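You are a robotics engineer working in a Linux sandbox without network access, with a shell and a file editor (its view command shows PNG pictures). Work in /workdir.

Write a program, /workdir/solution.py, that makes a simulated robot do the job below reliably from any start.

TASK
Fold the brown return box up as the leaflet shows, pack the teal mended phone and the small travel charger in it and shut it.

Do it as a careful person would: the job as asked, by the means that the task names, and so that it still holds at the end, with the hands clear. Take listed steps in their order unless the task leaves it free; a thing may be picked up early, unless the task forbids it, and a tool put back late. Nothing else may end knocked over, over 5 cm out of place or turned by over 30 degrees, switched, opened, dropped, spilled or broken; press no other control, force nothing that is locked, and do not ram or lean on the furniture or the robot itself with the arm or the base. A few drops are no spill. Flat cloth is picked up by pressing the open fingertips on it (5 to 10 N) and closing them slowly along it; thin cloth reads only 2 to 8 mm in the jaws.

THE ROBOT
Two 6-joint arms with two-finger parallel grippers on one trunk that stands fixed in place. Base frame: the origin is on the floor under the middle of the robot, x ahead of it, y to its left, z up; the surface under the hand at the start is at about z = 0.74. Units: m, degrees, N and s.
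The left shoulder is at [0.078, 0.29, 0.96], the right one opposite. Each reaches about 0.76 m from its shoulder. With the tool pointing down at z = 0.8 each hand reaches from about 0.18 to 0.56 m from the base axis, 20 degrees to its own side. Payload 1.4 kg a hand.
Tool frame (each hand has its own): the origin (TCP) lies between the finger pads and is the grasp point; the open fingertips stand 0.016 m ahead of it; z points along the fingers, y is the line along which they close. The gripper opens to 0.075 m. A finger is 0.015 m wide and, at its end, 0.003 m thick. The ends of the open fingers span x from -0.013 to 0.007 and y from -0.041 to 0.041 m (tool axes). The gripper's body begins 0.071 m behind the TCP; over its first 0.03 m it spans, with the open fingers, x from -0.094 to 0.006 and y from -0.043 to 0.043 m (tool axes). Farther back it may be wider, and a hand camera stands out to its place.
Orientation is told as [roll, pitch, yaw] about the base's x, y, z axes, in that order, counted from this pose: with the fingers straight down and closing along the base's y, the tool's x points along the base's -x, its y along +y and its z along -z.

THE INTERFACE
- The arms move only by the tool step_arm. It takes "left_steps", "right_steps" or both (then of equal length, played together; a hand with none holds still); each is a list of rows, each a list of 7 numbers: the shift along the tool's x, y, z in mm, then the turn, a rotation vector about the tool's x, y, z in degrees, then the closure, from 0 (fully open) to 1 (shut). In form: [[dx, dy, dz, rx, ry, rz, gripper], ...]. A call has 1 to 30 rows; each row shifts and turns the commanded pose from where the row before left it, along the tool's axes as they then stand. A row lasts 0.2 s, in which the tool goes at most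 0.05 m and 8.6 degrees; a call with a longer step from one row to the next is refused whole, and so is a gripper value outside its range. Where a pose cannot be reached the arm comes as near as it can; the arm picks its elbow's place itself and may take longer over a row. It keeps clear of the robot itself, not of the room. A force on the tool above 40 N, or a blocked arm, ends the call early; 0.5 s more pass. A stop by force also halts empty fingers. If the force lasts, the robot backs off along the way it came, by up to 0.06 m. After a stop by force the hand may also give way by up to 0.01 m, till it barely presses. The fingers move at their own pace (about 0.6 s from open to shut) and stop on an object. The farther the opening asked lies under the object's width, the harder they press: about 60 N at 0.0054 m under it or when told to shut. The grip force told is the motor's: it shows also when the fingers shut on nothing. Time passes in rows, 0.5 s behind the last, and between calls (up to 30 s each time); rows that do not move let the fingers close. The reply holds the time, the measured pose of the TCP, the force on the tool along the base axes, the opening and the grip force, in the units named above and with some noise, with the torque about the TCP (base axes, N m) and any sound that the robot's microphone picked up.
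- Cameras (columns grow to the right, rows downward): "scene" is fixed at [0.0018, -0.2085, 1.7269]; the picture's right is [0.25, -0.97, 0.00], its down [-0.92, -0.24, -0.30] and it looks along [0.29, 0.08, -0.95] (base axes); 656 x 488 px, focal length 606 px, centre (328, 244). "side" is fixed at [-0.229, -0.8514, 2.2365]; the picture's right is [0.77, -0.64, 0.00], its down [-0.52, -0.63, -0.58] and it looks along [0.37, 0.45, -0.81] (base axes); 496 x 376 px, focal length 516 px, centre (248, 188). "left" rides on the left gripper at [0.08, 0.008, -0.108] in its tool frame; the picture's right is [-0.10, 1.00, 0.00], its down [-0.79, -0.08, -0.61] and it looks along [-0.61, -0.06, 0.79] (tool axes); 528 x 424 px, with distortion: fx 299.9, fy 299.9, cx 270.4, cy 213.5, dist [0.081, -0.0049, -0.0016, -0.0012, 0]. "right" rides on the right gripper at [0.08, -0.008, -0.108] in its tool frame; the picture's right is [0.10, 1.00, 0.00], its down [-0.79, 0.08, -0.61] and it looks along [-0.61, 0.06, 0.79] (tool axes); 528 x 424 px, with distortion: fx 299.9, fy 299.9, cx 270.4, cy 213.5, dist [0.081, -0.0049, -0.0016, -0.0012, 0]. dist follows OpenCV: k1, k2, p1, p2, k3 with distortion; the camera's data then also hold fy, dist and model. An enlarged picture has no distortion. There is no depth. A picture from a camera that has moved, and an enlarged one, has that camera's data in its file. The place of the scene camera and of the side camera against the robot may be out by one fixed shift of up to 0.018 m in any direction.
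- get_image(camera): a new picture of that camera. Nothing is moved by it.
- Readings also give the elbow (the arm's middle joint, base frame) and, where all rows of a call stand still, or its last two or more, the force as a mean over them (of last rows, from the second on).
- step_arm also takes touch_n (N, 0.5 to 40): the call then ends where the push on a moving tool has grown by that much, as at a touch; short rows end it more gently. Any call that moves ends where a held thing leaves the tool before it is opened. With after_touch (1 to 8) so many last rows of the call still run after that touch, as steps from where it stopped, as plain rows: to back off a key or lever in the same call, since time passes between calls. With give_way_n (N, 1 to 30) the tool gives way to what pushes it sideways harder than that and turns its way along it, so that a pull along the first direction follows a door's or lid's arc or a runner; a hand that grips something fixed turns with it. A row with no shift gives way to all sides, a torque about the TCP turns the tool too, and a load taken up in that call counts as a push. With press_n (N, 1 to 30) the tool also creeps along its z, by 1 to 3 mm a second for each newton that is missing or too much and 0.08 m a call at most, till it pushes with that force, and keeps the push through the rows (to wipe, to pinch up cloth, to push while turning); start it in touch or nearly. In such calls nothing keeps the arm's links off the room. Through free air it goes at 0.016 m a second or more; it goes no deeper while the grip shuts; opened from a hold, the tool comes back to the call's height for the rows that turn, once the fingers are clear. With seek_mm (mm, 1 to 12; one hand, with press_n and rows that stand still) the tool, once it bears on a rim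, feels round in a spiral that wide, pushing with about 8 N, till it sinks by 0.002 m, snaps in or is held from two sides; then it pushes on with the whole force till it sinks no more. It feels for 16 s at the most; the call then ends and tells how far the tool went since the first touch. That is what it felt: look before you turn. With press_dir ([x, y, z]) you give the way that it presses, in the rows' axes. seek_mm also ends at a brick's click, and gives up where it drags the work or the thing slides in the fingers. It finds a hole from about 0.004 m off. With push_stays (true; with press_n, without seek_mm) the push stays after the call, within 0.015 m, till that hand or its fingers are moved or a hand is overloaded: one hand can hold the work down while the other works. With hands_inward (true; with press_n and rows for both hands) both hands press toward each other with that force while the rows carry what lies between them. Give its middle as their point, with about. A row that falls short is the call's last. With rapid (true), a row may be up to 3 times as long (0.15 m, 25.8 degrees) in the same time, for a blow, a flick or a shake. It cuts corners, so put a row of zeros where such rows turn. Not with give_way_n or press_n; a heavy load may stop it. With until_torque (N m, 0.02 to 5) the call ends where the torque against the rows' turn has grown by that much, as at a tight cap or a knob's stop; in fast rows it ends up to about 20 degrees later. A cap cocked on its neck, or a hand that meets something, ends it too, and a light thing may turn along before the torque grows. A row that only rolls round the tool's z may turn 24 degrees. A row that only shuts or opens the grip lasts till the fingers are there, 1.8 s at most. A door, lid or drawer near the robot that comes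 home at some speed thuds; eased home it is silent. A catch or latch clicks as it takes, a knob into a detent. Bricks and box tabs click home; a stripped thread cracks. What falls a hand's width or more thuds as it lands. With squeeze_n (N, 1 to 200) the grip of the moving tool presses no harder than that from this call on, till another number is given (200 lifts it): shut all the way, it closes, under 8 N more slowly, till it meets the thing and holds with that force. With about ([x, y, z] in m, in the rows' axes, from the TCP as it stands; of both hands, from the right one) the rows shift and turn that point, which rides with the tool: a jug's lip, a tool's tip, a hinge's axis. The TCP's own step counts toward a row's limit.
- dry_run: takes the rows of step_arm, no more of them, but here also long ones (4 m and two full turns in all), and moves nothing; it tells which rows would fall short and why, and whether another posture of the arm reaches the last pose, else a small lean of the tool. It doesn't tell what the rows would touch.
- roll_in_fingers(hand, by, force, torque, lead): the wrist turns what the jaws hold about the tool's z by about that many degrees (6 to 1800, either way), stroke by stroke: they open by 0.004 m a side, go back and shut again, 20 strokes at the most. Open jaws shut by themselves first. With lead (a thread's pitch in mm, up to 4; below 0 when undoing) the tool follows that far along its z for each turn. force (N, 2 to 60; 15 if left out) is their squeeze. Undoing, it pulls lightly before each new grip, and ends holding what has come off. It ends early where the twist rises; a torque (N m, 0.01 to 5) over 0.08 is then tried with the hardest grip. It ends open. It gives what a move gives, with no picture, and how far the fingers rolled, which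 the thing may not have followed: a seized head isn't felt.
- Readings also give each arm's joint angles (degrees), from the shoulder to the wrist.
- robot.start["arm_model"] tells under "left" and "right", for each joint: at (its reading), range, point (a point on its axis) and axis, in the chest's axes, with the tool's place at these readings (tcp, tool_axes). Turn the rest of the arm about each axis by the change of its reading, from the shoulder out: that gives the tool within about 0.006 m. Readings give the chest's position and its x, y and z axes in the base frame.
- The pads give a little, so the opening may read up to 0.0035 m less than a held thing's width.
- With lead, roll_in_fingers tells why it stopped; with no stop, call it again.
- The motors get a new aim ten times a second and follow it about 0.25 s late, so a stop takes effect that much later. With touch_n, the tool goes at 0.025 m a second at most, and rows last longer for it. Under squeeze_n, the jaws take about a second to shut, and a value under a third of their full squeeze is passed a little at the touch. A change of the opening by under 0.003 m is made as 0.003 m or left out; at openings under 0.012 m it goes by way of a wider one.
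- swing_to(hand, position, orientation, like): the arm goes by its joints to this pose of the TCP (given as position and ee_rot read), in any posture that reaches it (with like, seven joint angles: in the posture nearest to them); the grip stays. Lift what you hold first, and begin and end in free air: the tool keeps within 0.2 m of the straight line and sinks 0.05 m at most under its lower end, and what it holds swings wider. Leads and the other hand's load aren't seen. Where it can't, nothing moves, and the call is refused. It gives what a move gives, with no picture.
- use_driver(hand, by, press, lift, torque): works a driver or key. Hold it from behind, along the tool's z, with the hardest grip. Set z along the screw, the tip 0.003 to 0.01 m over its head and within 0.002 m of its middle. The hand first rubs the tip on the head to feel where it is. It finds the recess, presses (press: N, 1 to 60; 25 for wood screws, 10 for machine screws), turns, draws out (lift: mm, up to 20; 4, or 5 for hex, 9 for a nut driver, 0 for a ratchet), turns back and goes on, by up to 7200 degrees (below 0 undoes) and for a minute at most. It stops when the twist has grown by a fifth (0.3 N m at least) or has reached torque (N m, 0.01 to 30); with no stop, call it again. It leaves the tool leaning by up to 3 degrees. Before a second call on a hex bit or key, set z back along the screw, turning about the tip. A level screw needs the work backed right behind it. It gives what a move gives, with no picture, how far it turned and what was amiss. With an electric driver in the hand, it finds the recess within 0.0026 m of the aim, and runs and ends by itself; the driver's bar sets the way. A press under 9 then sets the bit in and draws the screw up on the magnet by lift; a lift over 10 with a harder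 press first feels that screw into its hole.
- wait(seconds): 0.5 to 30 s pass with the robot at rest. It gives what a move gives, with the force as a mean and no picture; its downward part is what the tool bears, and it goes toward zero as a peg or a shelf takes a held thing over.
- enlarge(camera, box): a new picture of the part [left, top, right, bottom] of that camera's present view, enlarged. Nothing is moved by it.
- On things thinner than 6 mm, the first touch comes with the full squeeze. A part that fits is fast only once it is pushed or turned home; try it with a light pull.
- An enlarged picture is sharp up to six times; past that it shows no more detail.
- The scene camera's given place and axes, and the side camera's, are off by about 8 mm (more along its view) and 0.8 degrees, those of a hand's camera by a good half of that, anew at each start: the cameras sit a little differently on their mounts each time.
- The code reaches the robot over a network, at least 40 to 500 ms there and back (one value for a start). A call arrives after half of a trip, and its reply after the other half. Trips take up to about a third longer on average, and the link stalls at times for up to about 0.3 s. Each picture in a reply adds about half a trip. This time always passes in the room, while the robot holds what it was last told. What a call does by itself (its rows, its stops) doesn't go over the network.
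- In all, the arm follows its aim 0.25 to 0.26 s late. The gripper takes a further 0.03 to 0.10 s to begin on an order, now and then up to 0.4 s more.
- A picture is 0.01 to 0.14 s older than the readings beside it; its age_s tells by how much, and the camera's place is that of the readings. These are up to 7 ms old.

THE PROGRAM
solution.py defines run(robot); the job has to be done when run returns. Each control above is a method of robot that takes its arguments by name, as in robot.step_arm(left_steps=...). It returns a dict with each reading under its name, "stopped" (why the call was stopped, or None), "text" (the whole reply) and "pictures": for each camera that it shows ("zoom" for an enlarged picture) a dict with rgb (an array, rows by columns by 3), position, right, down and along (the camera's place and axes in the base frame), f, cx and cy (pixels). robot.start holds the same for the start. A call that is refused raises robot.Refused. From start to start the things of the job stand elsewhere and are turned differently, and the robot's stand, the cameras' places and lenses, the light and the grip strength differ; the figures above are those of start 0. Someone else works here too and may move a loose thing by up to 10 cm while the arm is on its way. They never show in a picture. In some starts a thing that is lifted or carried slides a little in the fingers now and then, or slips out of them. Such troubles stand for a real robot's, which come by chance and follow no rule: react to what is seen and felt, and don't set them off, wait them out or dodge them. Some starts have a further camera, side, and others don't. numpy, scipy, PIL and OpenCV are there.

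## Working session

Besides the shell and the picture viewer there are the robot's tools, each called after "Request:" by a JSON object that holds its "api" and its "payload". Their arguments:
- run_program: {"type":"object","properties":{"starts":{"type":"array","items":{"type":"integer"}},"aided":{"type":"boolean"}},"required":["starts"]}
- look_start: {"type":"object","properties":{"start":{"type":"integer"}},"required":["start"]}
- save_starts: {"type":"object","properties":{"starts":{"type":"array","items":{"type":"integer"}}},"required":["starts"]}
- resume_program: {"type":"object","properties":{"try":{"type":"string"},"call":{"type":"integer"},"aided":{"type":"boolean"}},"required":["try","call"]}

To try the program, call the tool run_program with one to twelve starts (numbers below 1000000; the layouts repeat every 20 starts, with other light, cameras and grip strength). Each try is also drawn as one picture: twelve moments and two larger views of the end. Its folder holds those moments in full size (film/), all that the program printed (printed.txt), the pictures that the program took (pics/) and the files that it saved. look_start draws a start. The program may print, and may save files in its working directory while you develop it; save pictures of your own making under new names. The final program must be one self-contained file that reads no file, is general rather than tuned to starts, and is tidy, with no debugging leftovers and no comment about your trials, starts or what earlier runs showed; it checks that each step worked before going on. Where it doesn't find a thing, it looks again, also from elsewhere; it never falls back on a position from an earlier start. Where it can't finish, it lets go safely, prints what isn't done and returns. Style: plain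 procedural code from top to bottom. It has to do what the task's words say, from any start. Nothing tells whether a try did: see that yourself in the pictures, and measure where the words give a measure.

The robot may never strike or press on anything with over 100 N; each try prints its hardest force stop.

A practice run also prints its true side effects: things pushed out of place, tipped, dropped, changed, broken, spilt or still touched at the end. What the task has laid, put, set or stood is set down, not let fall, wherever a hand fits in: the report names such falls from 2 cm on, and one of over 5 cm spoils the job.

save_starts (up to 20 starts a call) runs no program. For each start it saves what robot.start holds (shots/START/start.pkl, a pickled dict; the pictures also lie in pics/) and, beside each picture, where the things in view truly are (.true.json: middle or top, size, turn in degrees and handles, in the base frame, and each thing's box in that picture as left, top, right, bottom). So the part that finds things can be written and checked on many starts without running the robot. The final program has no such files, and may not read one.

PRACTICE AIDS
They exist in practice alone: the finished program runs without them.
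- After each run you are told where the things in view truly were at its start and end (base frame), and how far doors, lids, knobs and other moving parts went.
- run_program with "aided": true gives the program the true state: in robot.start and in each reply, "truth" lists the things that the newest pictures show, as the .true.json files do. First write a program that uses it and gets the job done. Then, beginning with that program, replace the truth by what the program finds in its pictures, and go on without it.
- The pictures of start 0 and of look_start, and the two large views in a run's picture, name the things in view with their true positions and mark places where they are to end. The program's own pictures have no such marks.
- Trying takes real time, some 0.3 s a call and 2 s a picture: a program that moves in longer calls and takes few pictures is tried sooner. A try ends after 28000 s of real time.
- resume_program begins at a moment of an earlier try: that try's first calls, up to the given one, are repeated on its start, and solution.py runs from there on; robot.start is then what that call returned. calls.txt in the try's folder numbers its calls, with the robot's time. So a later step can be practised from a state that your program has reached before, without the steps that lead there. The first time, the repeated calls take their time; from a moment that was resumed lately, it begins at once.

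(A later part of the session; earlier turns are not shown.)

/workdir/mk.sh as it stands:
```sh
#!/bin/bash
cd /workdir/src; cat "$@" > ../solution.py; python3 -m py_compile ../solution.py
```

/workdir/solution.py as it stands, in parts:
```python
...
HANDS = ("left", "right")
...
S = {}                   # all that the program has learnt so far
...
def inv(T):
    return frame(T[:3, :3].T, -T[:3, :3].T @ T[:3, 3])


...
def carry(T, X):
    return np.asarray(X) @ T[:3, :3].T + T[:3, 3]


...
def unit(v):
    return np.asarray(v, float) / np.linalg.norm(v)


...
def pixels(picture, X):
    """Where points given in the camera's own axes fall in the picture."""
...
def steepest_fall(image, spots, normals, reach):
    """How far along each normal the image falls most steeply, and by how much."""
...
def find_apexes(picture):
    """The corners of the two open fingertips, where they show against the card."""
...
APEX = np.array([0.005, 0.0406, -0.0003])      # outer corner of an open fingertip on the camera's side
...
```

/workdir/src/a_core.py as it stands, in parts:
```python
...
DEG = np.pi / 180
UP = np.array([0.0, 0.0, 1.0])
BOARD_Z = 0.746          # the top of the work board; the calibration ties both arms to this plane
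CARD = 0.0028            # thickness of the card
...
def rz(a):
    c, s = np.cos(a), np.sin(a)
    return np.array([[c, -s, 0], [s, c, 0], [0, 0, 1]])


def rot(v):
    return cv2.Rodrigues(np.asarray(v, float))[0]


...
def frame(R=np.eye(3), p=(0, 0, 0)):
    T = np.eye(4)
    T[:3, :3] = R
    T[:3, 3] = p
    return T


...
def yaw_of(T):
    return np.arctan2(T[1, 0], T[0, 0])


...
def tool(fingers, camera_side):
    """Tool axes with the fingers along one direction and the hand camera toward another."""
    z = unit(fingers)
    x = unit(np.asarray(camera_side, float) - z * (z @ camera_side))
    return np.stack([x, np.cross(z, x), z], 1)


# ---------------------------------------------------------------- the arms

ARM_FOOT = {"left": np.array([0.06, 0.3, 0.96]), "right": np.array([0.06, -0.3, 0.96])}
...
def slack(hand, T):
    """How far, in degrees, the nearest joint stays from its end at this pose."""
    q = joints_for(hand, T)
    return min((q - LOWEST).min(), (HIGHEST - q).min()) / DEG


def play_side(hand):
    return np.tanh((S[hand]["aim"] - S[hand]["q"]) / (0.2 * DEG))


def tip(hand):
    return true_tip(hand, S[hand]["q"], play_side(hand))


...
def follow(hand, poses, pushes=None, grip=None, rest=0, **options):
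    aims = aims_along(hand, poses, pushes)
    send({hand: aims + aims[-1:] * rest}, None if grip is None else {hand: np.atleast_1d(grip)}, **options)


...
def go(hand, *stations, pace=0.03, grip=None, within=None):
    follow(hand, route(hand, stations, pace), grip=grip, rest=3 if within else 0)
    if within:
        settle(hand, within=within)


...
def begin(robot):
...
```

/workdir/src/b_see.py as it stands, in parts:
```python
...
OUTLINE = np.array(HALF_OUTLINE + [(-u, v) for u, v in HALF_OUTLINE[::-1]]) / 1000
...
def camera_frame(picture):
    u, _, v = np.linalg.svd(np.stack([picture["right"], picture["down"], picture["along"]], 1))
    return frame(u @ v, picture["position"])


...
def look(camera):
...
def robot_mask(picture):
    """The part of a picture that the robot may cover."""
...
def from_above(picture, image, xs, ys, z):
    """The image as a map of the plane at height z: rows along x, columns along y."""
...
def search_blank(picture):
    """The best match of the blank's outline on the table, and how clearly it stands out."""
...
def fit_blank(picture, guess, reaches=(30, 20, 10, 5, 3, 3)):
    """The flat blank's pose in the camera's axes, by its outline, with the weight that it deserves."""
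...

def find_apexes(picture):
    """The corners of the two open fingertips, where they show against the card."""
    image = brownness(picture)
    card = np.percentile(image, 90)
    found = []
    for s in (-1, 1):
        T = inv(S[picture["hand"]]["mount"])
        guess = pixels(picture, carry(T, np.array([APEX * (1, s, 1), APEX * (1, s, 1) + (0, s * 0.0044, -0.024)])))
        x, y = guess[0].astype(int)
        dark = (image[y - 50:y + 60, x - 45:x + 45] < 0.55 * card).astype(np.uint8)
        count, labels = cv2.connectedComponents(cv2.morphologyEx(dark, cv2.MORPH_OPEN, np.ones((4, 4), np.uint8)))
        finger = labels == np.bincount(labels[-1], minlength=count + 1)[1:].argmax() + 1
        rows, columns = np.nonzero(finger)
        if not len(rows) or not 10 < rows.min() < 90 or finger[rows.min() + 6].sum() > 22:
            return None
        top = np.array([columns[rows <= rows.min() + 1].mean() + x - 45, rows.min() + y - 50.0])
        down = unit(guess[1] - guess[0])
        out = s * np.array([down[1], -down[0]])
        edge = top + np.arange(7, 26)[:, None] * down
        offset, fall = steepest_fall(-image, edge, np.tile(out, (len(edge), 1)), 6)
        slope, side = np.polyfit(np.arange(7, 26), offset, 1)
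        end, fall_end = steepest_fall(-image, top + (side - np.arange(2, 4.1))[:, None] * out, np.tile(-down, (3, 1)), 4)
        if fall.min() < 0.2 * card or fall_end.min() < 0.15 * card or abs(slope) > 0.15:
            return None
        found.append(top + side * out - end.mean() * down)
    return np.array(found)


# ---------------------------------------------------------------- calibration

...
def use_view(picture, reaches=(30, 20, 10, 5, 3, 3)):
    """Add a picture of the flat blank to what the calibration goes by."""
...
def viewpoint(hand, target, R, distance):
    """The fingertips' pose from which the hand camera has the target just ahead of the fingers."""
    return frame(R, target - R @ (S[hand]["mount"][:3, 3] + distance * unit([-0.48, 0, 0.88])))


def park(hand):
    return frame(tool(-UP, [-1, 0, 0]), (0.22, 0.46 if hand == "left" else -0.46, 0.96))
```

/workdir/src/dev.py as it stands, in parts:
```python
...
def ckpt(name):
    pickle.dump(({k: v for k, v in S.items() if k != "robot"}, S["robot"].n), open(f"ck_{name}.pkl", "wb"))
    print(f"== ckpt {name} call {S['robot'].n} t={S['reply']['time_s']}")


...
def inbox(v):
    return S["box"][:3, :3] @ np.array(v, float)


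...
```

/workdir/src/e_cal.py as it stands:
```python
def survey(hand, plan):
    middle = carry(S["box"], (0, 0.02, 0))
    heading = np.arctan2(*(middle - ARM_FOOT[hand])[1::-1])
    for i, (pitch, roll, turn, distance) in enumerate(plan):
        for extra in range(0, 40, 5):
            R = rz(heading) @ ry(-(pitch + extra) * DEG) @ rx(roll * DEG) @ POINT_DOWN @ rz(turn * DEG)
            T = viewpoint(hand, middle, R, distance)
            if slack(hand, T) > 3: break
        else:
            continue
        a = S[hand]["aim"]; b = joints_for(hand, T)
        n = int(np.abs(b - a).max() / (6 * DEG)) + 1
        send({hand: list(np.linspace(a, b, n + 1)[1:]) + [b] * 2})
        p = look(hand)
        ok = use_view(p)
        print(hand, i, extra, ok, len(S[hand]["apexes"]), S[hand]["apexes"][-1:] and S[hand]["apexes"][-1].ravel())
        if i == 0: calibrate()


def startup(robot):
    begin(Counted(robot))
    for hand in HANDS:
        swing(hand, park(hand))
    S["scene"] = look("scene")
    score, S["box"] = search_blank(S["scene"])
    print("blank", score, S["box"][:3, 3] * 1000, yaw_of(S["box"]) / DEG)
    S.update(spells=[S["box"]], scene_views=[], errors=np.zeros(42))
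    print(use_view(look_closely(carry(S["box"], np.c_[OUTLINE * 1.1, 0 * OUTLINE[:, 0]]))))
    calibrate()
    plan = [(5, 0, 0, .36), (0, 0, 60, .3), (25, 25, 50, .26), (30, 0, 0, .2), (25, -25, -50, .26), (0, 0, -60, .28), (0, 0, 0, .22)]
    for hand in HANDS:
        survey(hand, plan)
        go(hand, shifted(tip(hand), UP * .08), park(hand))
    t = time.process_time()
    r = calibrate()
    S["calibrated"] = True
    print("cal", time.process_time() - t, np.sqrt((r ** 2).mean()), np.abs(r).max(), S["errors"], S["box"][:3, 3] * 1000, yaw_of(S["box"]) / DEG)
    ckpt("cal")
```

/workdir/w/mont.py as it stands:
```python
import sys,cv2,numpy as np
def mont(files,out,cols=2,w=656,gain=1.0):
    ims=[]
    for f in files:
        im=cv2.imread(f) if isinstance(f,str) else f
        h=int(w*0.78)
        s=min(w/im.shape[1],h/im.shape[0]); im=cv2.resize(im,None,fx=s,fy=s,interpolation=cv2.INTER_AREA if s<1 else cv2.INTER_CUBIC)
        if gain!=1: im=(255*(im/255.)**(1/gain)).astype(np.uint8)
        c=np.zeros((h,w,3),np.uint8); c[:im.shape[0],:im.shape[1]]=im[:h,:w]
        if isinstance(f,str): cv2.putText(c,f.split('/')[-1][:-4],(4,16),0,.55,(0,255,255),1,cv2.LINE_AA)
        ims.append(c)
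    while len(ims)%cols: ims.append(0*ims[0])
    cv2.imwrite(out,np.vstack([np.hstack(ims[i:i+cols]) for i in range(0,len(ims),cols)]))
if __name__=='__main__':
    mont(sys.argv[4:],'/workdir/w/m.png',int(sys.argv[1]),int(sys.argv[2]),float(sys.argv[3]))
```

View /workdir/w/m.png

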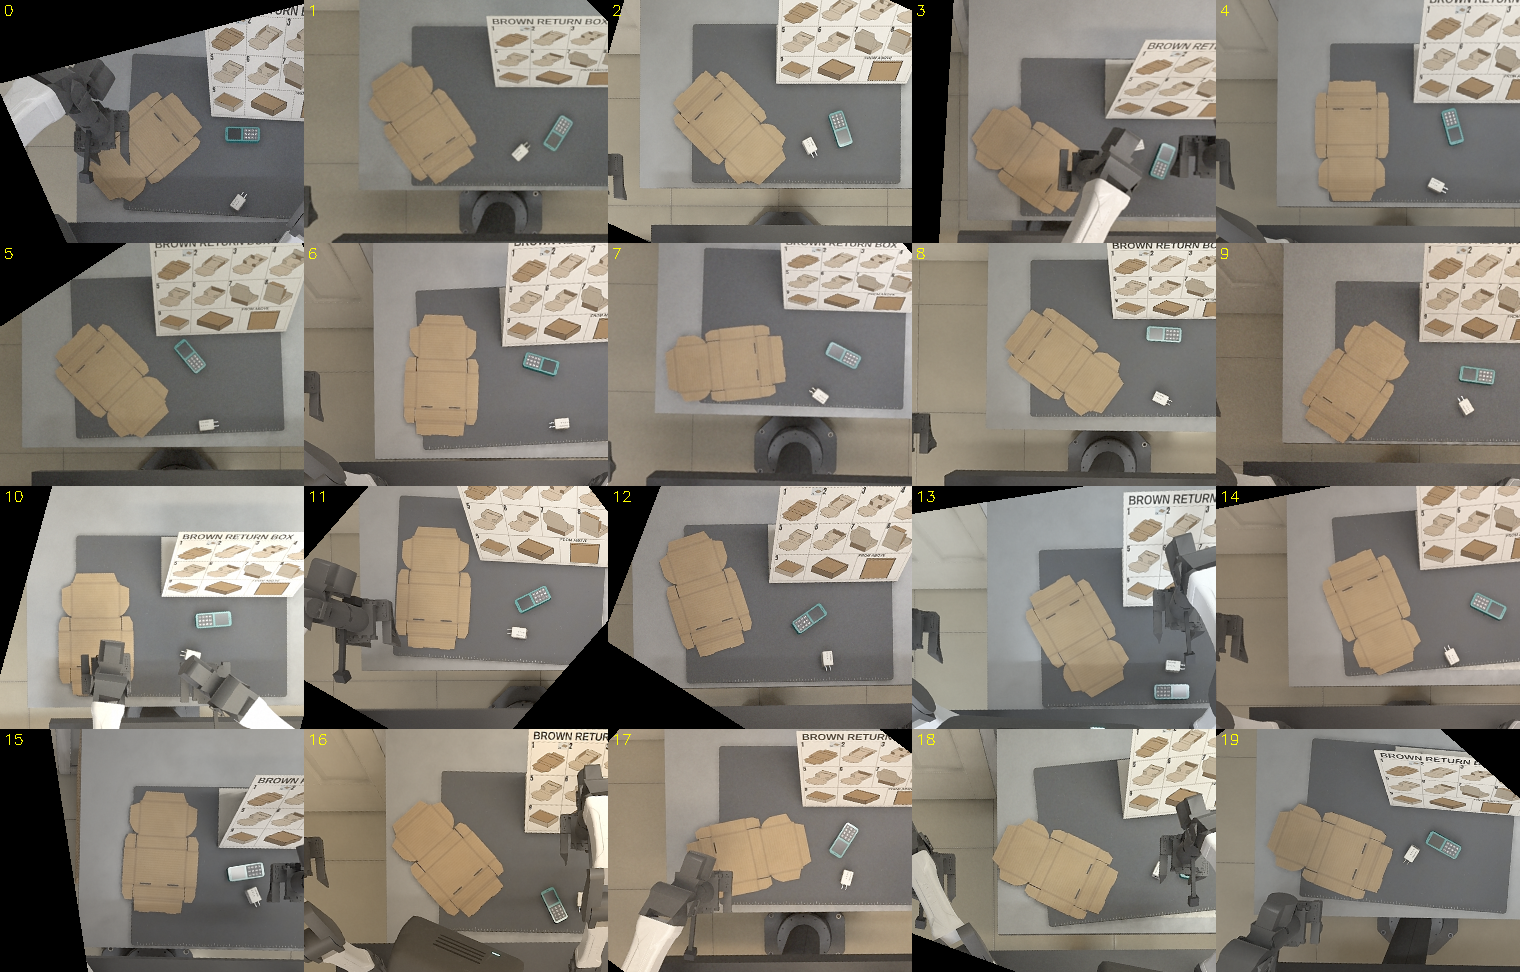

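```bash
cd /workdir && for r in 011 012; do echo "--- $r"; sed -n '/^def run/,$p' runs/${r}_start6/solution.py; head -c 1800 runs/${r}_start6/printed.txt; done
```

```text
--- 011
def run(robot):
    restore(robot, "/workdir/runs/010_start6/ck_free.pkl")
    L, R = HANDS
    f, c = (1, 0, -1), (0, -1, 0)
    def arc(a, r=35):
        return at((-79 - r * np.cos(a * DEG) - 3.5 * np.sin(a * DEG), 0, r * np.sin(a * DEG) - 3.5 * np.cos(a * DEG)), f, c)
    def nrm(a): return inbox((np.sin(a * DEG), 0, np.cos(a * DEG)))
    go(L, at((-130, 0, 15), f, c), pace=.005)
    look(L); tell("free", L)
    for a1 in (100, 120, 140, 160, 175):
        A = np.arange(30, a1 + 1, 5)
        follow(L, [arc(a) for a in A], [nrm(a) * 4 * min(1, (a - 30) / 40) for a in A], rest=4)
        look(L); tell(f"a{a1}", L)
        print("    lead", (S[L]["aim"] - S[L]["q"]) / DEG)
        follow(L, [arc(a, 37) for a in A[::-1]] + [at((-130, 0, 15), f, c)], rest=2)
        look(L); tell(f"  back", L)
    S["robot"].wait(seconds=30); look(L); tell("waited")
    ckpt("free")
free ltip [-131.5    0.3   15. ] F [-2.2 -2.   1.2] box [0.407, 0.14, 0.747] -93.0 tilt 0 | left side 54 
a100 ltip [-71.3  -2.9  34.4] F [ 2.5  4.4 -1.1] box [0.407, 0.14, 0.747] -93.0 tilt 0 | left side 104 
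    lead [-1.  -1.4  0.8 -0.4  2.2 -0.9]
  back ltip [-133.7    1.    16.2] F [-2.1 -0.2  0.8] box [0.407, 0.14, 0.747] -93.0 tilt 0 | left side 56 
a120 ltip [-60.7  -3.9  29.9] F [2.  2.5 0.5] box [0.407, 0.14, 0.747] -93.0 tilt 0 | left side 122 
    lead [-1.  -1.1  0.6 -0.7  1.3 -0.2]
  back ltip [-132.5    0.2   15.4] F [-2.4 -0.8  1. ] box [0.407, 0.14, 0.747] -93.0 tilt 0 | left side 65 
a140 ltip [-47.4  -4.   21.5] F [0.  0.3 1.3] box [0.407, 0.14, 0.747] -93.0 tilt 0 | left side 67 
    lead [-0.5  1.2  0.5 -0.6 -0.8 -0.5]
  back ltip [-132.2   -0.5   16.3] F [-1.6 -1.5  1.3] box [0.407, 0.14, 0.747] -93.0 tilt 0 | left side 63 
a160 ltip [-40.3  -3.5  22. ] F [-0.5 -0.3  6. ] box [0.408, 0.14, 0.747] -93.0 tilt 0 | left side 136, left front ear -4, left back ear -4 
    lead [-0.4  2.6  0.5 -2.3 -2.9  0.3]
  back ltip [-133.1   -0.5   16.8] F [-2.4 -1.1  1.1] box [0.408, 0.14, 0.747] -93.0 tilt 0 | left side 67, left front ear -1, left back ear -1 
a175 ltip [-44.1  -3.5   1.5] F [-0.1  2.1  3.5] box [0.408, 0.139, 0.747] -93.0 tilt 0 | left side 51, left front ear -1, left back ear -1 
    lead [-0.4  2.  -0.1 -0.5 -1.7  0.1]
  back ltip [-133.6    0.8   16. ] F [-2.1 -1.5  0.6] box [0.408, 0.139, 0.747] -94.0 tilt 0 | left side 61, left front ear -1, left back ear -1 
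waited box [0.409, 0.139, 0.747] -94.0 tilt 0 | left side 61, left front ear -1, left back ear -1 
== ckpt free call 98 t=211.3
--- 012
def run(robot):
    restore(robot, "/workdir/runs/011_start6/ck_free.pkl")
    L, R = HANDS
    S["gauge"] = S["box"] @ inv(lying(.405, .143, -92 * DEG))
    look(L); cheat_box()
    al = 66 * DEG
    e, n, v = np.array([-np.cos(al), 0, np.sin(al)]), np.array([np.sin(al), 0, np.cos(al)]), np.array([0, 1., 0])
    H = np.array([-81.5, -58.1, 0])
    def w(b): return -v * np.cos(b * DEG) + n * np.sin(b * DEG)
    def pose(b, h=20, r=33, off=5): return at(H + h * e + r * w(b) + off * w(b - 90), -e, w(b * .7))
    go(L, shifted(tip(L), UP * .05), pose(-20, 60), pose(-20), pace=.01)
    for b0, b1 in ((-20, 60), (60, 100), (100, 130), (130, 160)):
        follow(L, [pose(b) for b in range(b0, b1 + 1, 6)], rest=2)
        keep(f"b{b1}", look(L)); tell(f"b{b1}", L)
    follow(L, [pose(b) for b in range(160, 30, -8)], rest=2)
    snap("back"); tell("back", L)
    ckpt("ear")
b60 ltip [-68.8 -84.   27.1] F [-2.7  0.9  0.1] box [0.409, 0.139, 0.747] -94.0 tilt 0 | left front ear 40, left side 81, left back ear -1 
b100 ltip [-60.  -74.4  29.9] F [-2.7  0.1  1.1] box [0.409, 0.139, 0.747] -94.0 tilt 0 | left front ear 66, left side 83, left back ear -1 
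b130 ltip [-56.2 -59.1  33. ] F [-4.3 -1.6  3.3] box [0.41, 0.139, 0.747] -94.0 tilt 0 | left front ear 108, left side 82, left back ear -1 
b160 ltip [-63.4 -42.4  33.1] F [-3.3 -0.1  8. ] box [0.41, 0.139, 0.747] -94.0 tilt 0 | left front ear 152, left side 82, left back ear -1 
back ltip [-72.3 -90.5  25.4] F [ 1.2  0.8 -0.6] box [0.41, 0.139, 0.747] -94.0 tilt 0 | left front ear 82, left side 77, left back ear -1 
== ckpt ear call 110 t=263.1
```

```bash
cd /workdir && cat runs/006_start6/printed.txt | head -24; python3 w/mont.py 4 330 1.3 runs/006_start6/pics/*_right.png
```

```text
blank 0.1890731 [415.  145.  747.4] -90.00000000000001
True
left 0 0 True 0 []
left 1 0 True 1 [181.9 173.4 358.2 158.6]
left 2 0 True 2 [181.8 173.3 358.4 158.5]
left 3 0 True 3 [181.8 173.4 358.2 158.5]
left 4 0 True 3 [181.8 173.4 358.2 158.5]
left 5 0 True 3 [181.8 173.4 358.2 158.5]
left 6 0 True 4 [181.6 173.4 358.  158.5]
right 0 5 False 0 []
right 1 15 True 0 []
right 2 0 True 0 []
right 3 0 True 0 []
right 4 0 True 0 []
right 5 10 True 0 []
right 6 15 True 1 [198.  175.1 354.4 188.3]
cal 0.8135235890000001 0.9720340255561853 8.629522951181343 [ 0.4  0.6  0.  -0.4 -0.1  0.8  0.3 -0.4 -0.4  0.2  0.6  0.   0.1  1.1  0.8  0.8 -0.3 -0.6  0.4  0.8 -0.7 -0.9 -0.1 -0.9 -0.4  0.2 -0.8 -0.7  0.   0.  -0.4 -0.2 -2.3 -0.9 -0.3 -0.2 -0.3 -0.   0.5
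 -0.1  0.3  0. ] [412.6 146.3 747.4] -91.93440045666492
== ckpt cal call 34 t=60.2
left (0, 0, -1) first [-7.7  0.8 -1.6] then [-1.2  0.6 -0.7] 6
 down ltip [-0.9 -1.3  0.7] F [-1.3 -0.1  0.4] box [0.405, 0.143, 0.747] -92.0 tilt 0 |  
 2 ltip [-0.7 -0.2 -0.3] F [-0.5  0.3  2.6] box [0.405, 0.143, 0.747] -92.0 tilt 0 |  
      dq [-0.1  1.6  0.6 -0.8 -0.3 -0.1] [-0.   0.5  0.2 -0.5 -0.2 -0. ]
 5 ltip [-0.2 -0.6 -0.7] F [ 1.7 -0.6  9.2] box [0.405, 0.143, 0.747] -92.0 tilt 0 |  
```

View /workdir/w/m.png

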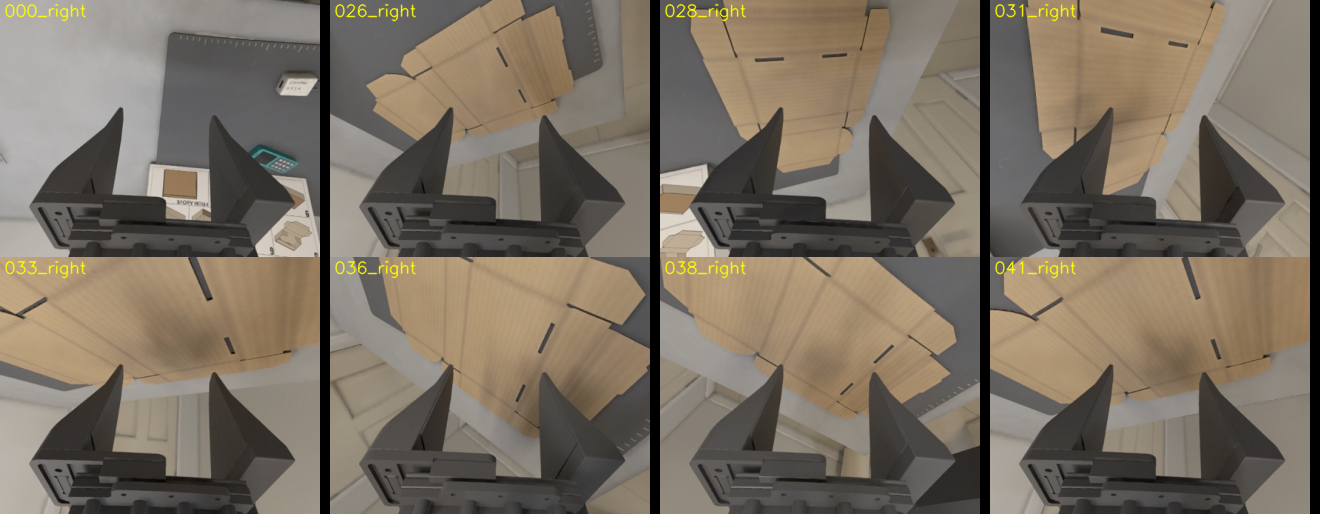

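```bash
cd /workdir && cat > w/t13.py <<'E'
import pickle, numpy as np, cv2, sys, json, glob
sys.path.insert(0,'/workdir')
import solution as s
from solution import *
st,n=pickle.load(open('runs/006_start6/ck_cal.pkl','rb')); S.update(st)
def find2(picture):
    image = cv2.GaussianBlur(picture["rgb"][..., 0].astype(np.float32), (0, 0), 0.7)
    found = []
    for s in (-1, 1):
        T = inv(S[picture["hand"]]["mount"])
        guess = pixels(picture, carry(T, np.array([APEX * (1, s, 1), APEX * (1, s, 1) + (0, s * 0.0044, -0.024)])))
        x, y = guess[0].astype(int)
        patch = image[y - 50:y + 60, x - 45:x + 45]
        low, high = np.percentile(patch, [4, 60])
        dark = (patch < (low + high) / 2).astype(np.uint8)
        count, labels = cv2.connectedComponents(cv2.morphologyEx(dark, cv2.MORPH_OPEN, np.ones((4, 4), np.uint8)))
        finger = labels == np.bincount(labels[-1], minlength=count + 1)[1:].argmax() + 1
        rows, columns = np.nonzero(finger)
        if high < 2 * low or not len(rows) or not 10 < rows.min() < 90 or finger[rows.min() + 6].sum() > 22:
            return None
        top = np.array([columns[rows <= rows.min() + 1].mean() + x - 45, rows.min() + y - 50.0])
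        down = unit(guess[1] - guess[0])
        out = s * np.array([down[1], -down[0]])
        edge = top + np.arange(7, 26)[:, None] * down
        offset, fall = steepest_fall(-image, edge, np.tile(out, (len(edge), 1)), 6)
        slope, side = np.polyfit(np.arange(7, 26), offset, 1)
        end, fall_end = steepest_fall(-image, top + (side - np.arange(2, 4.1))[:, None] * out, np.tile(-down, (3, 1)), 4)
        if min(fall.min(), fall_end.min()) < 0.2 * (high - low) or abs(slope) > 0.15:
            return None
        found.append(top + side * out - end.mean() * down)
    return np.array(found)
for h in HANDS:
  for f in sorted(glob.glob(f'runs/006_start6/pics/*_{h}.png'))[:8]:
    j=json.load(open(f[:-3]+'json')); p=dict(j); p['rgb']=cv2.imread(f)[...,::-1].copy(); p['hand']=h
    p.setdefault('f',j.get('fx'))
    a,b=find_apexes(p),find2(p)
    print(f[-14:], None if a is None else a.ravel(), None if b is None else b.ravel())
E
python3 w/t13.py
```

```text
s/000_left.png None [181.7 173.3 358.3 158.4]
s/006_left.png None None
s/009_left.png [181.9 173.4 358.2 158.6] [181.8 173.3 358.3 158.5]
s/011_left.png [181.8 173.3 358.4 158.5] [181.8 173.3 358.4 158.5]
s/014_left.png [181.8 173.4 358.2 158.5] [181.7 173.3 358.4 158.5]
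s/016_left.png None None
s/019_left.png None None
s/021_left.png [181.6 173.4 358.  158.5] [181.7 173.3 358.3 158.4]
/000_right.png None [198.  175.2 354.6 188.2]
/026_right.png None [197.9 175.2 354.5 188.3]
/028_right.png None [198.  175.1 354.5 188.2]
/031_right.png None [198.  175.1 354.7 188.2]
/033_right.png None [198.  175.2 354.5 188.3]
/036_right.png None [198.  175.1 354.6 188.2]
/038_right.png None [198.1 175.1 354.6 188.2]
/041_right.png [198.  175.1 354.4 188.3] [198.  175.1 354.5 188.2]
```

```bash
cd /workdir && python3 - <<'E'
import re
s=open('src/b_see.py').read()
a=s.index('def find_apexes'); b=s.index('# ---------------------------------------------------------------- calibration')
t=open('w/t13.py').read()
f=t[t.index('def find2'):t.index('for h in HANDS')].replace('def find2(picture):','def find_apexes(picture):\n    """The corners of the two open fingertips, where they show against something bright."""')
s=s[:a]+f+'\n\n'+s[b:]
s=s.replace("unit([-0.48, 0, 0.88])","unit([-0.38, 0, 0.92])")
open('src/b_see.py','w').write(s)
s=open('src/a_core.py').read()
s=s.replace('''# ---------------------------------------------------------------- the arms
''','''def toward(heading):
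    return np.array([np.cos(heading * DEG), np.sin(heading * DEG), 0.0])


def leaning(heading, tilt, camera_heading):
    """Tool axes of a hand whose top leans toward one heading and whose camera stands toward another (degrees)."""
    return rot(np.cross(UP, toward(heading)) * tilt * DEG) @ tool(-UP, toward(camera_heading))


# ---------------------------------------------------------------- the arms
''')
open('src/a_core.py','w').write(s)
s=open('src/e_cal.py').read()
s=s.replace('''        print(hand, i, extra, ok, len(S[hand]["apexes"]), S[hand]["apexes"][-1:] and S[hand]["apexes"][-1].ravel())
''','''        if not ok: print(hand, i, extra, "no fit")
''').replace(', S["errors"], S["box"]',', [len(S[h]["apexes"]) for h in HANDS], S["box"]')
open('src/e_cal.py','w').write(s)
E
cat > src/x.py <<'E'


def run(robot):
    startup(robot)
    c = carry(S["box"], (0, .02, 0))
    log = []
    for h, tests in (("left", [(0, 0, 180), (90, 45, 180), (270, 40, 180), (180, 15, 100)]), ("right", [(270, 45, 180), (240, 40, 170), (270, 55, 180)])):
        for o in tests:
            R = leaning(*o)
            low = min((R @ (x, y, 0))[2] for x in (-.006, .006) for y in (-.0023, .0023))
            def P(z): return frame(R, (c[0], c[1], BOARD_Z + CARD - low + z))
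            if min(slack(h, P(0)), slack(h, P(.06))) < 1:
                print(h, o, "unreachable"); continue
            go(h, P(.07), grip=1.0, within=.003)
            p = look(h); fit = fit_blank(p, S["box"])
            s = ""
            if fit:
                e = carry(inv(p["pose"] @ fit[0]), tip(h)[:3, 3]) - carry(inv(S["box"]), tip(h)[:3, 3])
                s = f"seen {inbox(e) * 1000}"
                use_view(p)
            go(h, P(.004), within=.002)
            follow(h, [P(.002), P(0), P(-.001), P(-.001)], [[(-UP * f, None)] for f in (0, 1, 3, 4)], rest=3)
            T = tip(h)
            z = min(carry(T, (x, y, 0))[2] for x in (-.006, .006) for y in (-.0023, .0023)) - BOARD_Z - CARD
            log.append((h, S[h]["q"], play_side(h)))
            print(h, o, s, f"touch {z * 1000:.1f}", S["reply"][h + "_wrist_force"])
            go(h, P(.07))
        go(h, park(h), grip=0.0)
    S["touches"] = log
    ckpt("more")
E
./mk.sh a_core.py b_see.py dev.py e_cal.py x.py
```

```text
(no output)
```

Request:
{"api": "run_program", "payload": {"starts": [6,10,13,2], "aided": true}}

```text
start 6: the program ran to its end; ended at 133 s after 78 calls; force stops 0; side effects: none; picture: runs/024_start6/film.png
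truly, at the start (base frame, m): brown return box middle [0.405, 0.143, 0.747], turned -92.0 degrees; teal mended phone middle [0.484, -0.181, 0.754], turned -107.0 degrees; brown return box inside top [0.407, 0.143, 0.749], turned -92.0 degrees; small travel charger middle [0.29, -0.237, 0.757], turned 96.0 degrees; brown return box left front ear middle [0.327, 0.247, 0.747], turned to -0.0 degrees (shut 90.0, open 0.0); brown return box left side middle [0.409, 0.244, 0.747], turned to -0.0 degrees (shut 90.0, open 0.0); brown return box inner wall middle [0.278, 0.148, 0.747], turned to 0.0 degrees (shut 90.0, open 0.0); brown return box left back ear middle [0.489, 0.241, 0.747], turned to 0.0 degrees (shut 90.0, open 0.0); brown return box wall top middle [0.301, 0.147, 0.747], turned to 0.0 degrees (shut 90.0, open 0.0); brown return box front wall middle [0.324, 0.146, 0.747], turned to -0.0 degrees (shut 90.0, open 0.0)
truly, at the end (base frame, m): brown return box middle [0.405, 0.143, 0.747], turned -92.0 degrees; teal mended phone middle [0.484, -0.181, 0.754], turned -107.0 degrees; brown return box inside top [0.407, 0.143, 0.749], turned -92.0 degrees; small travel charger middle [0.29, -0.237, 0.757], turned 96.0 degrees; brown return box left front ear middle [0.327, 0.247, 0.747], turned to -0.0 degrees (shut 90.0, open 0.0); brown return box left side middle [0.409, 0.244, 0.747], turned to -0.0 degrees (shut 90.0, open 0.0); brown return box inner wall middle [0.278, 0.148, 0.747], turned to -0.0 degrees (shut 90.0, open 0.0); brown return box wall top middle [0.301, 0.147, 0.747], turned to -0.0 degrees (shut 90.0, open 0.0); brown return box front wall middle [0.324, 0.146, 0.747], turned to 0.0 degrees (shut 90.0, open 0.0); brown return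 box left back ear middle [0.489, 0.241, 0.747], turned to -0.0 degrees (shut 90.0, open 0.0)
truly, parts that move: brown return box left front ear turns from 90 (shut) to 0 (open) degrees: -0 at the start, -0 to -0 on the way, -0 at the end; brown return box left side turns from 90 (shut) to 0 (open) degrees: -0 at the start, -0 to -0 on the way, -0 at the end; brown return box inner wall turns from 90 (shut) to 0 (open) degrees: 0 at the start, 0 to 0 on the way, -0 at the end; brown return box left back ear turns from 90 (shut) to 0 (open) degrees: 0 at the start, 0 to 0 on the way, -0 at the end; brown return box wall top turns from 90 (shut) to 0 (open) degrees: 0 at the start, 0 to 0 on the way, -0 at the end; brown return box front wall turns from 90 (shut) to 0 (open) degrees: -0 at the start, -0 to -0 on the way, 0 at the end; brown return box right front ear turns from 90 (shut) to 0 (open) degrees: -0 at the start, -0 to -0 on the way, 0 at the end; brown return box right side turns from 90 (shut) to 0 (open) degrees: 0 at the start, 0 to 0 on the way, 0 at the end
blank 0.18907872 [415.  145.  747.4] -90.00000000000001
True
cal 0.39606284999999986 0.6289291336309475 2.1827859179257305 [5, 6] [413.2 146.6 747.4] -91.80603060042313
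== ckpt cal call 34 t=59.6
left (0, 0, 180) seen [ 0.8 -0.2 -0.6] touch -2.3 [0.1, 0.1, 7.3]
left (90, 45, 180) seen [ 1.1 -0.4  0.1] touch -2.1 [-1.4, 1.7, 7.0]
left (270, 40, 180) unreachable
left (180, 15, 100) seen [-0.1  0.5 -0.4] touch -2.6 [-1.4, -0.6, 7.8]
right (270, 45, 180) seen [0.  0.7 0.3] touch -2.7 [-2.2, -4.4, 5.6]
right (240, 40, 170) seen [0.6 0.9 0.4] touch -3.3 [-2.5, -3.2, 6.6]
right (270, 55, 180) seen [0.4 1.  0.5] touch -3.1 [-1.8, -2.2, 4.6]
== ckpt more call 78 t=133.1

start 10: the program ran to its end; ended at 139 s after 87 calls; force stops 0; side effects: none; picture: runs/024_start10/film.png
truly, at the start (base frame, m): brown return box middle [0.372, 0.291, 0.747], turned -90.0 degrees; teal mended phone middle [0.463, -0.084, 0.754], turned -86.0 degrees; brown return box inside top [0.374, 0.291, 0.749], turned -90.0 degrees; small travel charger middle [0.351, -0.008, 0.757], turned 76.0 degrees; brown return box front wall middle [0.291, 0.291, 0.747], turned to -0.0 degrees (shut 90.0, open 0.0); brown return box wall top middle [0.268, 0.291, 0.747], turned to 0.0 degrees (shut 90.0, open 0.0); brown return box inner wall middle [0.245, 0.29, 0.747], turned to 0.0 degrees (shut 90.0, open 0.0); brown return box right front ear middle [0.29, 0.19, 0.747], turned to -0.0 degrees (shut 90.0, open 0.0); brown return box right side middle [0.372, 0.19, 0.747], turned to 0.0 degrees (shut 90.0, open 0.0); brown return box left front ear middle [0.289, 0.391, 0.747], turned to -0.0 degrees (shut 90.0, open 0.0); brown return box left side middle [0.372, 0.392, 0.747], turned to -0.0 degrees (shut 90.0, open 0.0); brown return box back wall middle [0.453, 0.291, 0.747], turned to 0.0 degrees (shut 90.0, open 0.0); brown return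 box right back ear middle [0.453, 0.19, 0.747], turned to 0.0 degrees (shut 90.0, open 0.0); brown return box left back ear middle [0.452, 0.392, 0.747], turned to 0.0 degrees (shut 90.0, open 0.0); black work board middle [0.476, 0.014, 0.743], turned -91.0 degrees; brown return box lid middle [0.529, 0.291, 0.747], turned to 0.0 degrees (shut 90.0, open 0.0)
truly, at the end (base frame, m): brown return box middle [0.372, 0.291, 0.747], turned -90.0 degrees; teal mended phone middle [0.463, -0.084, 0.754], turned -86.0 degrees; brown return box inside top [0.373, 0.291, 0.749], turned -90.0 degrees; small travel charger middle [0.351, -0.008, 0.757], turned 76.0 degrees; brown return box left front ear middle [0.289, 0.391, 0.747], turned to -0.0 degrees (shut 90.0, open 0.0); brown return box left side middle [0.372, 0.392, 0.747], turned to -0.0 degrees (shut 90.0, open 0.0); brown return box inner wall middle [0.245, 0.29, 0.747], turned to -0.0 degrees (shut 90.0, open 0.0); brown return box wall top middle [0.268, 0.29, 0.747], turned to -0.0 degrees (shut 90.0, open 0.0); brown return box front wall middle [0.29, 0.29, 0.747], turned to 0.0 degrees (shut 90.0, open 0.0); brown return box left back ear middle [0.452, 0.392, 0.747], turned to -0.0 degrees (shut 90.0, open 0.0); brown return box right front ear middle [0.289, 0.189, 0.747], turned to 0.0 degrees (shut 90.0, open 0.0); brown return box back wall middle [0.453, 0.291, 0.747], turned to 0.0 degrees (shut 90.0, open 0.0); brown return box right side middle [0.372, 0.189, 0.747], turned to 0.0 degrees (shut 90.0, open 0.0); brown return box left lid wing middle [0.531, 0.382, 0.747], turned to -0.0 degrees (shut 90.0, open 0.0); brown return box lid middle [0.529, 0.291, 0.747], turned to 0.0 degrees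 (shut 90.0, open 0.0); brown return box right back ear middle [0.452, 0.19, 0.747], turned to 0.0 degrees (shut 90.0, open 0.0)
truly, parts that move: brown return box front wall turns from 90 (shut) to 0 (open) degrees: -0 at the start, -0 to -0 on the way, 0 at the end; brown return box wall top turns from 90 (shut) to 0 (open) degrees: 0 at the start, 0 to 0 on the way, -0 at the end; brown return box inner wall turns from 90 (shut) to 0 (open) degrees: 0 at the start, 0 to 0 on the way, -0 at the end; brown return box right front ear turns from 90 (shut) to 0 (open) degrees: -0 at the start, -0 to -0 on the way, 0 at the end; brown return box right side turns from 90 (shut) to 0 (open) degrees: 0 at the start, 0 to 0 on the way, 0 at the end; brown return box left front ear turns from 90 (shut) to 0 (open) degrees: -0 at the start, -0 to -0 on the way, -0 at the end; brown return box left side turns from 90 (shut) to 0 (open) degrees: -0 at the start, -0 to -0 on the way, -0 at the end; brown return box back wall turns from 90 (shut) to 0 (open) degrees: 0 at the start, 0 to 0 on the way, 0 at the end
blank 0.18736745 [365.  285.  747.4] -90.00000000000001
True
cal 0.3372189299999999 0.7242133510747818 2.325189506548823 [4, 5] [375.7 293.  747.4] -89.69196922734181
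== ckpt cal call 34 t=58.5
left (0, 0, 180) seen [-0.3 -0.7 -0.6] touch -1.7 [1.6, 1.5, 9.1]
left (90, 45, 180) seen [ 1.8 -0.2 -1.3] touch -1.6 [-2.5, -0.1, 4.9]
left (270, 40, 180) seen [ 1.4  0.  -1.6] touch -1.5 [-0.1, -0.5, 5.9]
left (180, 15, 100) seen [-0.  -0.5  0. ] touch -2.5 [-1.2, -1.0, 10.6]
right (270, 45, 180) unreachable
right (240, 40, 170) seen [0.4 1.7 0.5] touch -3.5 [-2.0, -3.0, 3.6]
right (270, 55, 180) seen [-0.6 -0.9  1.9] touch -3.3 [-1.9, -2.0, 6.2]
== ckpt more call 87 t=139.2

start 13: the program ran to its end; ended at 184 s after 89 calls; force stops 0; side effects: none; picture: runs/024_start13/film.png
truly, at the start (base frame, m): brown return box middle [0.463, 0.085, 0.747], turned 119.0 degrees; teal mended phone middle [0.235, -0.242, 0.754], turned -90.0 degrees; brown return box inside top [0.462, 0.084, 0.749], turned 119.0 degrees; small travel charger middle [0.317, -0.254, 0.757], turned -95.0 degrees; brown return box left lid wing middle [0.369, -0.073, 0.747], turned to 0.0 degrees (shut 90.0, open 0.0); black work board middle [0.457, -0.154, 0.743], turned -89.0 degrees; brown return box lid flap middle [0.264, -0.027, 0.747], turned to 0.0 degrees (shut 90.0, open 0.0); brown return box left back ear middle [0.443, -0.042, 0.747], turned to 0.0 degrees (shut 90.0, open 0.0); brown return box lid middle [0.326, 0.008, 0.747], turned to 0.0 degrees (shut 90.0, open 0.0); leaflet middle [0.619, -0.296, 0.879], turned -89.0 degrees; brown return box back wall middle [0.392, 0.045, 0.747], turned to -0.0 degrees (shut 90.0, open 0.0); brown return box left side middle [0.513, -0.003, 0.747], turned to 0.0 degrees (shut 90.0, open 0.0); brown return box right side middle [0.413, 0.173, 0.747], turned to 0.0 degrees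 (shut 90.0, open 0.0); brown return box right front ear middle [0.485, 0.214, 0.747], turned to -0.0 degrees (shut 90.0, open 0.0); brown return box right lid wing middle [0.279, 0.086, 0.747], turned to 0.0 degrees (shut 90.0, open 0.0); brown return box right back ear middle [0.343, 0.133, 0.747], turned to 0.0 degrees (shut 90.0, open 0.0)
truly, at the end (base frame, m): brown return box middle [0.463, 0.085, 0.747], turned 119.0 degrees; teal mended phone middle [0.235, -0.242, 0.754], turned -90.0 degrees; brown return box inside top [0.462, 0.084, 0.749], turned 119.0 degrees; small travel charger middle [0.317, -0.254, 0.757], turned -95.0 degrees; brown return box right side middle [0.413, 0.173, 0.747], turned to 0.0 degrees (shut 90.0, open 0.0); brown return box right back ear middle [0.343, 0.134, 0.747], turned to 0.0 degrees (shut 90.0, open 0.0); brown return box right front ear middle [0.485, 0.214, 0.747], turned to -0.0 degrees (shut 90.0, open 0.0); brown return box right lid wing middle [0.279, 0.086, 0.747], turned to 0.0 degrees (shut 90.0, open 0.0)
truly, parts that move: brown return box left lid wing turns from 90 (shut) to 0 (open) degrees: 0 at the start, 0 to 0 on the way, 0 at the end; brown return box lid flap turns from 90 (shut) to 0 (open) degrees: 0 at the start, 0 to 0 on the way, 0 at the end; brown return box left back ear turns from 90 (shut) to 0 (open) degrees: 0 at the start, 0 to 0 on the way, 0 at the end; brown return box lid turns from 90 (shut) to 0 (open) degrees: 0 at the start, 0 to 0 on the way, 0 at the end; brown return box back wall turns from 90 (shut) to 0 (open) degrees: -0 at the start, -0 to -0 on the way, -0 at the end; brown return box left side turns from 90 (shut) to 0 (open) degrees: 0 at the start, 0 to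 0 on the way, 0 at the end; brown return box right side turns from 90 (shut) to 0 (open) degrees: 0 at the start, 0 to 0 on the way, 0 at the end; brown return box right front ear turns from 90 (shut) to 0 (open) degrees: -0 at the start, -0 to -0 on the way, -0 at the end
blank 0.20459919 [445.   75.  747.4] 119.99999999999999
True
cal 0.76512596 0.7521412847803961 3.517264720371234 [2, 5] [467.2  89.1 747.4] 119.77840576850645
== ckpt cal call 34 t=76.6
left (0, 0, 180) seen [ 0.3  0.1 -0.1] touch -2.2 [1.1, -0.1, 8.9]
left (90, 45, 180)  touch -1.9 [-3.6, 0.5, 6.4]
left (270, 40, 180) unreachable
left (180, 15, 100) seen [-1.8  0.7 -0.5] touch -2.7 [-0.3, -1.2, 9.2]
right (270, 45, 180) seen [ 0.5  0.2 -0.4] touch -2.2 [-2.1, -2.1, 5.0]
right (240, 40, 170) seen [ 1.7  0.5 -0.5] touch -2.2 [-0.4, -0.6, 5.0]
right (270, 55, 180) seen [-0.7  0.4 -0.8] touch -2.7 [-1.7, -0.6, 4.5]
== ckpt more call 89 t=183.6

start 2: the program ran to its end; ended at 110 s after 58 calls; force stops 0; side effects: none; picture: runs/024_start2/film.png
truly, at the start (base frame, m): brown return box middle [0.51, 0.247, 0.747], turned 135.0 degrees; teal mended phone middle [0.472, -0.142, 0.754], turned -161.0 degrees; brown return box inside top [0.509, 0.246, 0.749], turned 135.0 degrees; small travel charger middle [0.411, -0.047, 0.757], turned -152.0 degrees; brown return box right side middle [0.439, 0.319, 0.747], turned to 0.0 degrees (shut 90.0, open 0.0); brown return box right back ear middle [0.382, 0.262, 0.747], turned to 0.0 degrees (shut 90.0, open 0.0); brown return box right front ear middle [0.498, 0.377, 0.747], turned to -0.0 degrees (shut 90.0, open 0.0); brown return box right lid wing middle [0.332, 0.199, 0.747], turned to 0.0 degrees (shut 90.0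, open 0.0); brown return box back wall middle [0.452, 0.19, 0.747], turned to -0.0 degrees (shut 90.0, open 0.0)
truly, at the end (base frame, m): brown return box middle [0.51, 0.247, 0.747], turned 135.0 degrees; teal mended phone middle [0.472, -0.142, 0.754], turned -161.0 degrees; brown return box inside top [0.509, 0.246, 0.749], turned 135.0 degrees; small travel charger middle [0.411, -0.047, 0.757], turned -152.0 degrees; brown return box right back ear middle [0.382, 0.262, 0.747], turned to 0.0 degrees (shut 90.0, open 0.0); brown return box right side middle [0.439, 0.319, 0.747], turned to 0.0 degrees (shut 90.0, open 0.0); brown return box right lid wing middle [0.332, 0.199, 0.747], turned to 0.0 degrees (shut 90.0, open 0.0); brown return box right front ear middle [0.498, 0.377, 0.747], turned to -0.0 degrees (shut 90.0, open 0.0); brown return box back wall middle [0.452, 0.19, 0.747], turned to -0.0 degrees (shut 90.0, open 0.0); brown return box lid middle [0.398, 0.136, 0.747], turned to 0.0 degrees (shut 90.0, open 0.0); brown return box front wall middle [0.568, 0.304, 0.747], turned to 0.0 degrees (shut 90.0, open 0.0)
truly, parts that move: brown return box right side turns from 90 (shut) to 0 (open) degrees: 0 at the start, 0 to 0 on the way, 0 at the end; brown return box right back ear turns from 90 (shut) to 0 (open) degrees: 0 at the start, 0 to 0 on the way, 0 at the end; brown return box right front ear turns from 90 (shut) to 0 (open) degrees: -0 at the start, -0 to -0 on the way, -0 at the end; brown return box right lid wing turns from 90 (shut) to 0 (open) degrees: 0 at the start, 0 to 0 on the way, 0 at the end; brown return box back wall turns from 90 (shut) to 0 (open) degrees: -0 at the start, -0 to -0 on the way, -0 at the end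; brown return box lid turns from 90 (shut) to 0 (open) degrees: 0 at the start, 0 to 0 on the way, 0 at the end; brown return box front wall turns from 90 (shut) to 0 (open) degrees: -0 at the start, -0 to -0 on the way, 0 at the end; brown return box left back ear turns from 90 (shut) to 0 (open) degrees: 0 at the start, 0 to 0 on the way, 0 at the end
blank 0.20132759 [510.  230.  747.4] 135.0
True
cal 0.5535861200000003 0.8319706940296201 4.159025936529666 [4, 4] [507.6 249.  747.4] 134.7494282908882
== ckpt cal call 32 t=64.8
left (0, 0, 180) seen [ 0.5 -0.3 -0.6] touch -1.5 [0.3, 0.1, 7.4]
left (90, 45, 180) seen [ 0.2 -0.1 -1. ] touch -1.9 [0.4, 1.7, 6.1]
left (270, 40, 180) unreachable
left (180, 15, 100) seen [-0.8 -0.3 -0.8] touch -2.3 [0.2, -0.5, 6.2]
right (270, 45, 180) unreachable
right (240, 40, 170) unreachable
right (270, 55, 180) unreachable
== ckpt more call 58 t=109.7
```

```bash
cd /workdir && python3 - <<'E'
s=open('src/b_see.py').read()
new='''def find_edge(picture):
    """The board's left edge, as a frame on it whose y points off the board; None where it doesn't show."""
    image = np.log(cv2.GaussianBlur(picture["rgb"].astype(np.float32).sum(2), (0, 0), 0.7) + 10)
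    image[picture["hidden"]] = np.nan
    xs, ys = np.arange(0.15, 0.9, 0.004), np.arange(-0.1, 0.6, 0.001)
    view = from_above(picture, image, xs, ys, BOARD_Z)
    blank = np.zeros(view.shape, np.uint8)
    spots = carry(S["box"], np.c_[OUTLINE, 0 * OUTLINE[:, 0]])
    cv2.fillPoly(blank, [np.int32((spots[:, 1::-1] - (ys[0], xs[0])) / (0.001, 0.004))], 1)
    view[cv2.dilate(blank, np.ones((9, 33), np.uint8)) > 0] = np.nan
    rise = np.nan_to_num(np.roll(view, -3, 1) - np.roll(view, 3, 1))
    rows, best = np.arange(len(xs)), (0, None)
    for slope in np.arange(-0.3, 0.3, 0.004):
        columns = np.arange(170, 530)[:, None] + np.int32(np.round(slope * (xs - 0.4) * 1000))
        score = np.clip(rise[rows, np.clip(columns, 8, len(ys) - 9)], -0.3, 0.3).sum(1)
        if score.max() > best[0]:
            best = (score.max(), np.clip(columns[score.argmax()], 8, len(ys) - 9))
    if best[0] < 5:
        return None
    near = np.maximum(rise[rows[:, None], best[1][:, None] + np.arange(-7, 8)], 0) ** 2
    strength = near.max(1)
    good = strength > 0.4 * np.percentile(strength[strength > 0.02], 70)
    found = ys[best[1]] + near @ np.arange(-7, 8) / np.maximum(near.sum(1), 1e-9) / 1000
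    dx, dy, x, y = cv2.fitLine(np.float32(np.c_[xs, found][good] * 1000), cv2.DIST_WELSCH, 1.0, 0.01, 0.001).ravel()
    return frame(rz(np.arctan(dy / dx)), (0.4, (y + (400 - x) * dy / dx) / 1000, BOARD_Z))


'''
s=s.replace('def find_apexes',new+'def find_apexes')
open('src/b_see.py','w').write(s)
E
./mk.sh a_core.py b_see.py dev.py e_cal.py x.py
cat > w/t14.py <<'E'
import pickle, numpy as np, cv2, sys, json, glob
sys.path.insert(0,'/workdir')
from solution import *
class R: pass
ims=[]
for k in range(20):
    r=R(); r.start=pickle.load(open(f'shots/{k}/start.pkl','rb')); begin(r)
    p=dict(r.start['pictures']['scene']); p['pose']=camera_frame(p); p['hidden']=robot_mask(p)
    sc,S['box']=search_blank(p); E=find_edge(p)
    tr=None
    for f in glob.glob(f'shots/{k}/pics/*.true.json'):
        for t in json.load(open(f))['things']:
            if 'board' in t['name']: tr=t
    s=''
    if tr:
        a=(tr['yaw']+90)*DEG; c=np.array(tr['centre'][:2])+.34*np.array([-np.sin(a),np.cos(a)])
        s=f"true {1000*(c[1]+(.4-c[0])*np.tan(a)):.0f} {a/DEG:.0f} near {1000*(c[0]-.26):.0f}"
    print(k, None if E is None else (round(E[1,3]*1000), round(yaw_of(E)/DEG,1)), s)
    xs,ys=np.arange(.9,.1,-.0033),np.arange(.6,-.1,-.0033)
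    im=np.nan_to_num(from_above(p,p['rgb'].astype(np.float32),xs,ys,.746)); im=(255*(im/255)**.7).astype(np.uint8)[...,::-1].copy()
    if E is not None:
        for X in carry(E,[(t,0,0) for t in np.arange(-.3,.5,.03)]): cv2.circle(im,(int((.6-X[1])/.0033),int((.9-X[0])/.0033)),1,(0,0,255),-1)
    ims.append(im)
cv2.imwrite('w/m.png',np.vstack([np.hstack(ims[i:i+7]+[ims[0]*0]*(7-len(ims[i:i+7]))) for i in range(0,20,7)]))
E
python3 w/t14.py
```

```text
0 (182, np.float64(-3.0)) 
1 (248, np.float64(-0.4)) 
2 (325, np.float64(-0.3)) 
3 (243, np.float64(-0.3)) true 240 0 near 199
4 (228, np.float64(-0.5)) 
5 (356, np.float64(2.2)) 
6 (218, np.float64(2.9)) 
7 (300, np.float64(-1.9)) 
8 (211, np.float64(-0.1)) 
9 (210, np.float64(-0.4)) 
10 (352, np.float64(-0.2)) true 355 -1 near 222
11 (306, np.float64(-2.5)) 
12 (84, np.float64(-7.5)) 
13 (177, np.float64(1.3)) true 185 1 near 191
14 (186, np.float64(5.0)) 
15 (371, np.float64(-0.2)) true 191 0 near 193
16 (154, np.float64(-1.1)) true 137 -1 near 225
17 (234, np.float64(0.1)) 
18 (335, np.float64(0.3)) true 161 5 near 257
19 (323, np.float64(-4.8)) 
```

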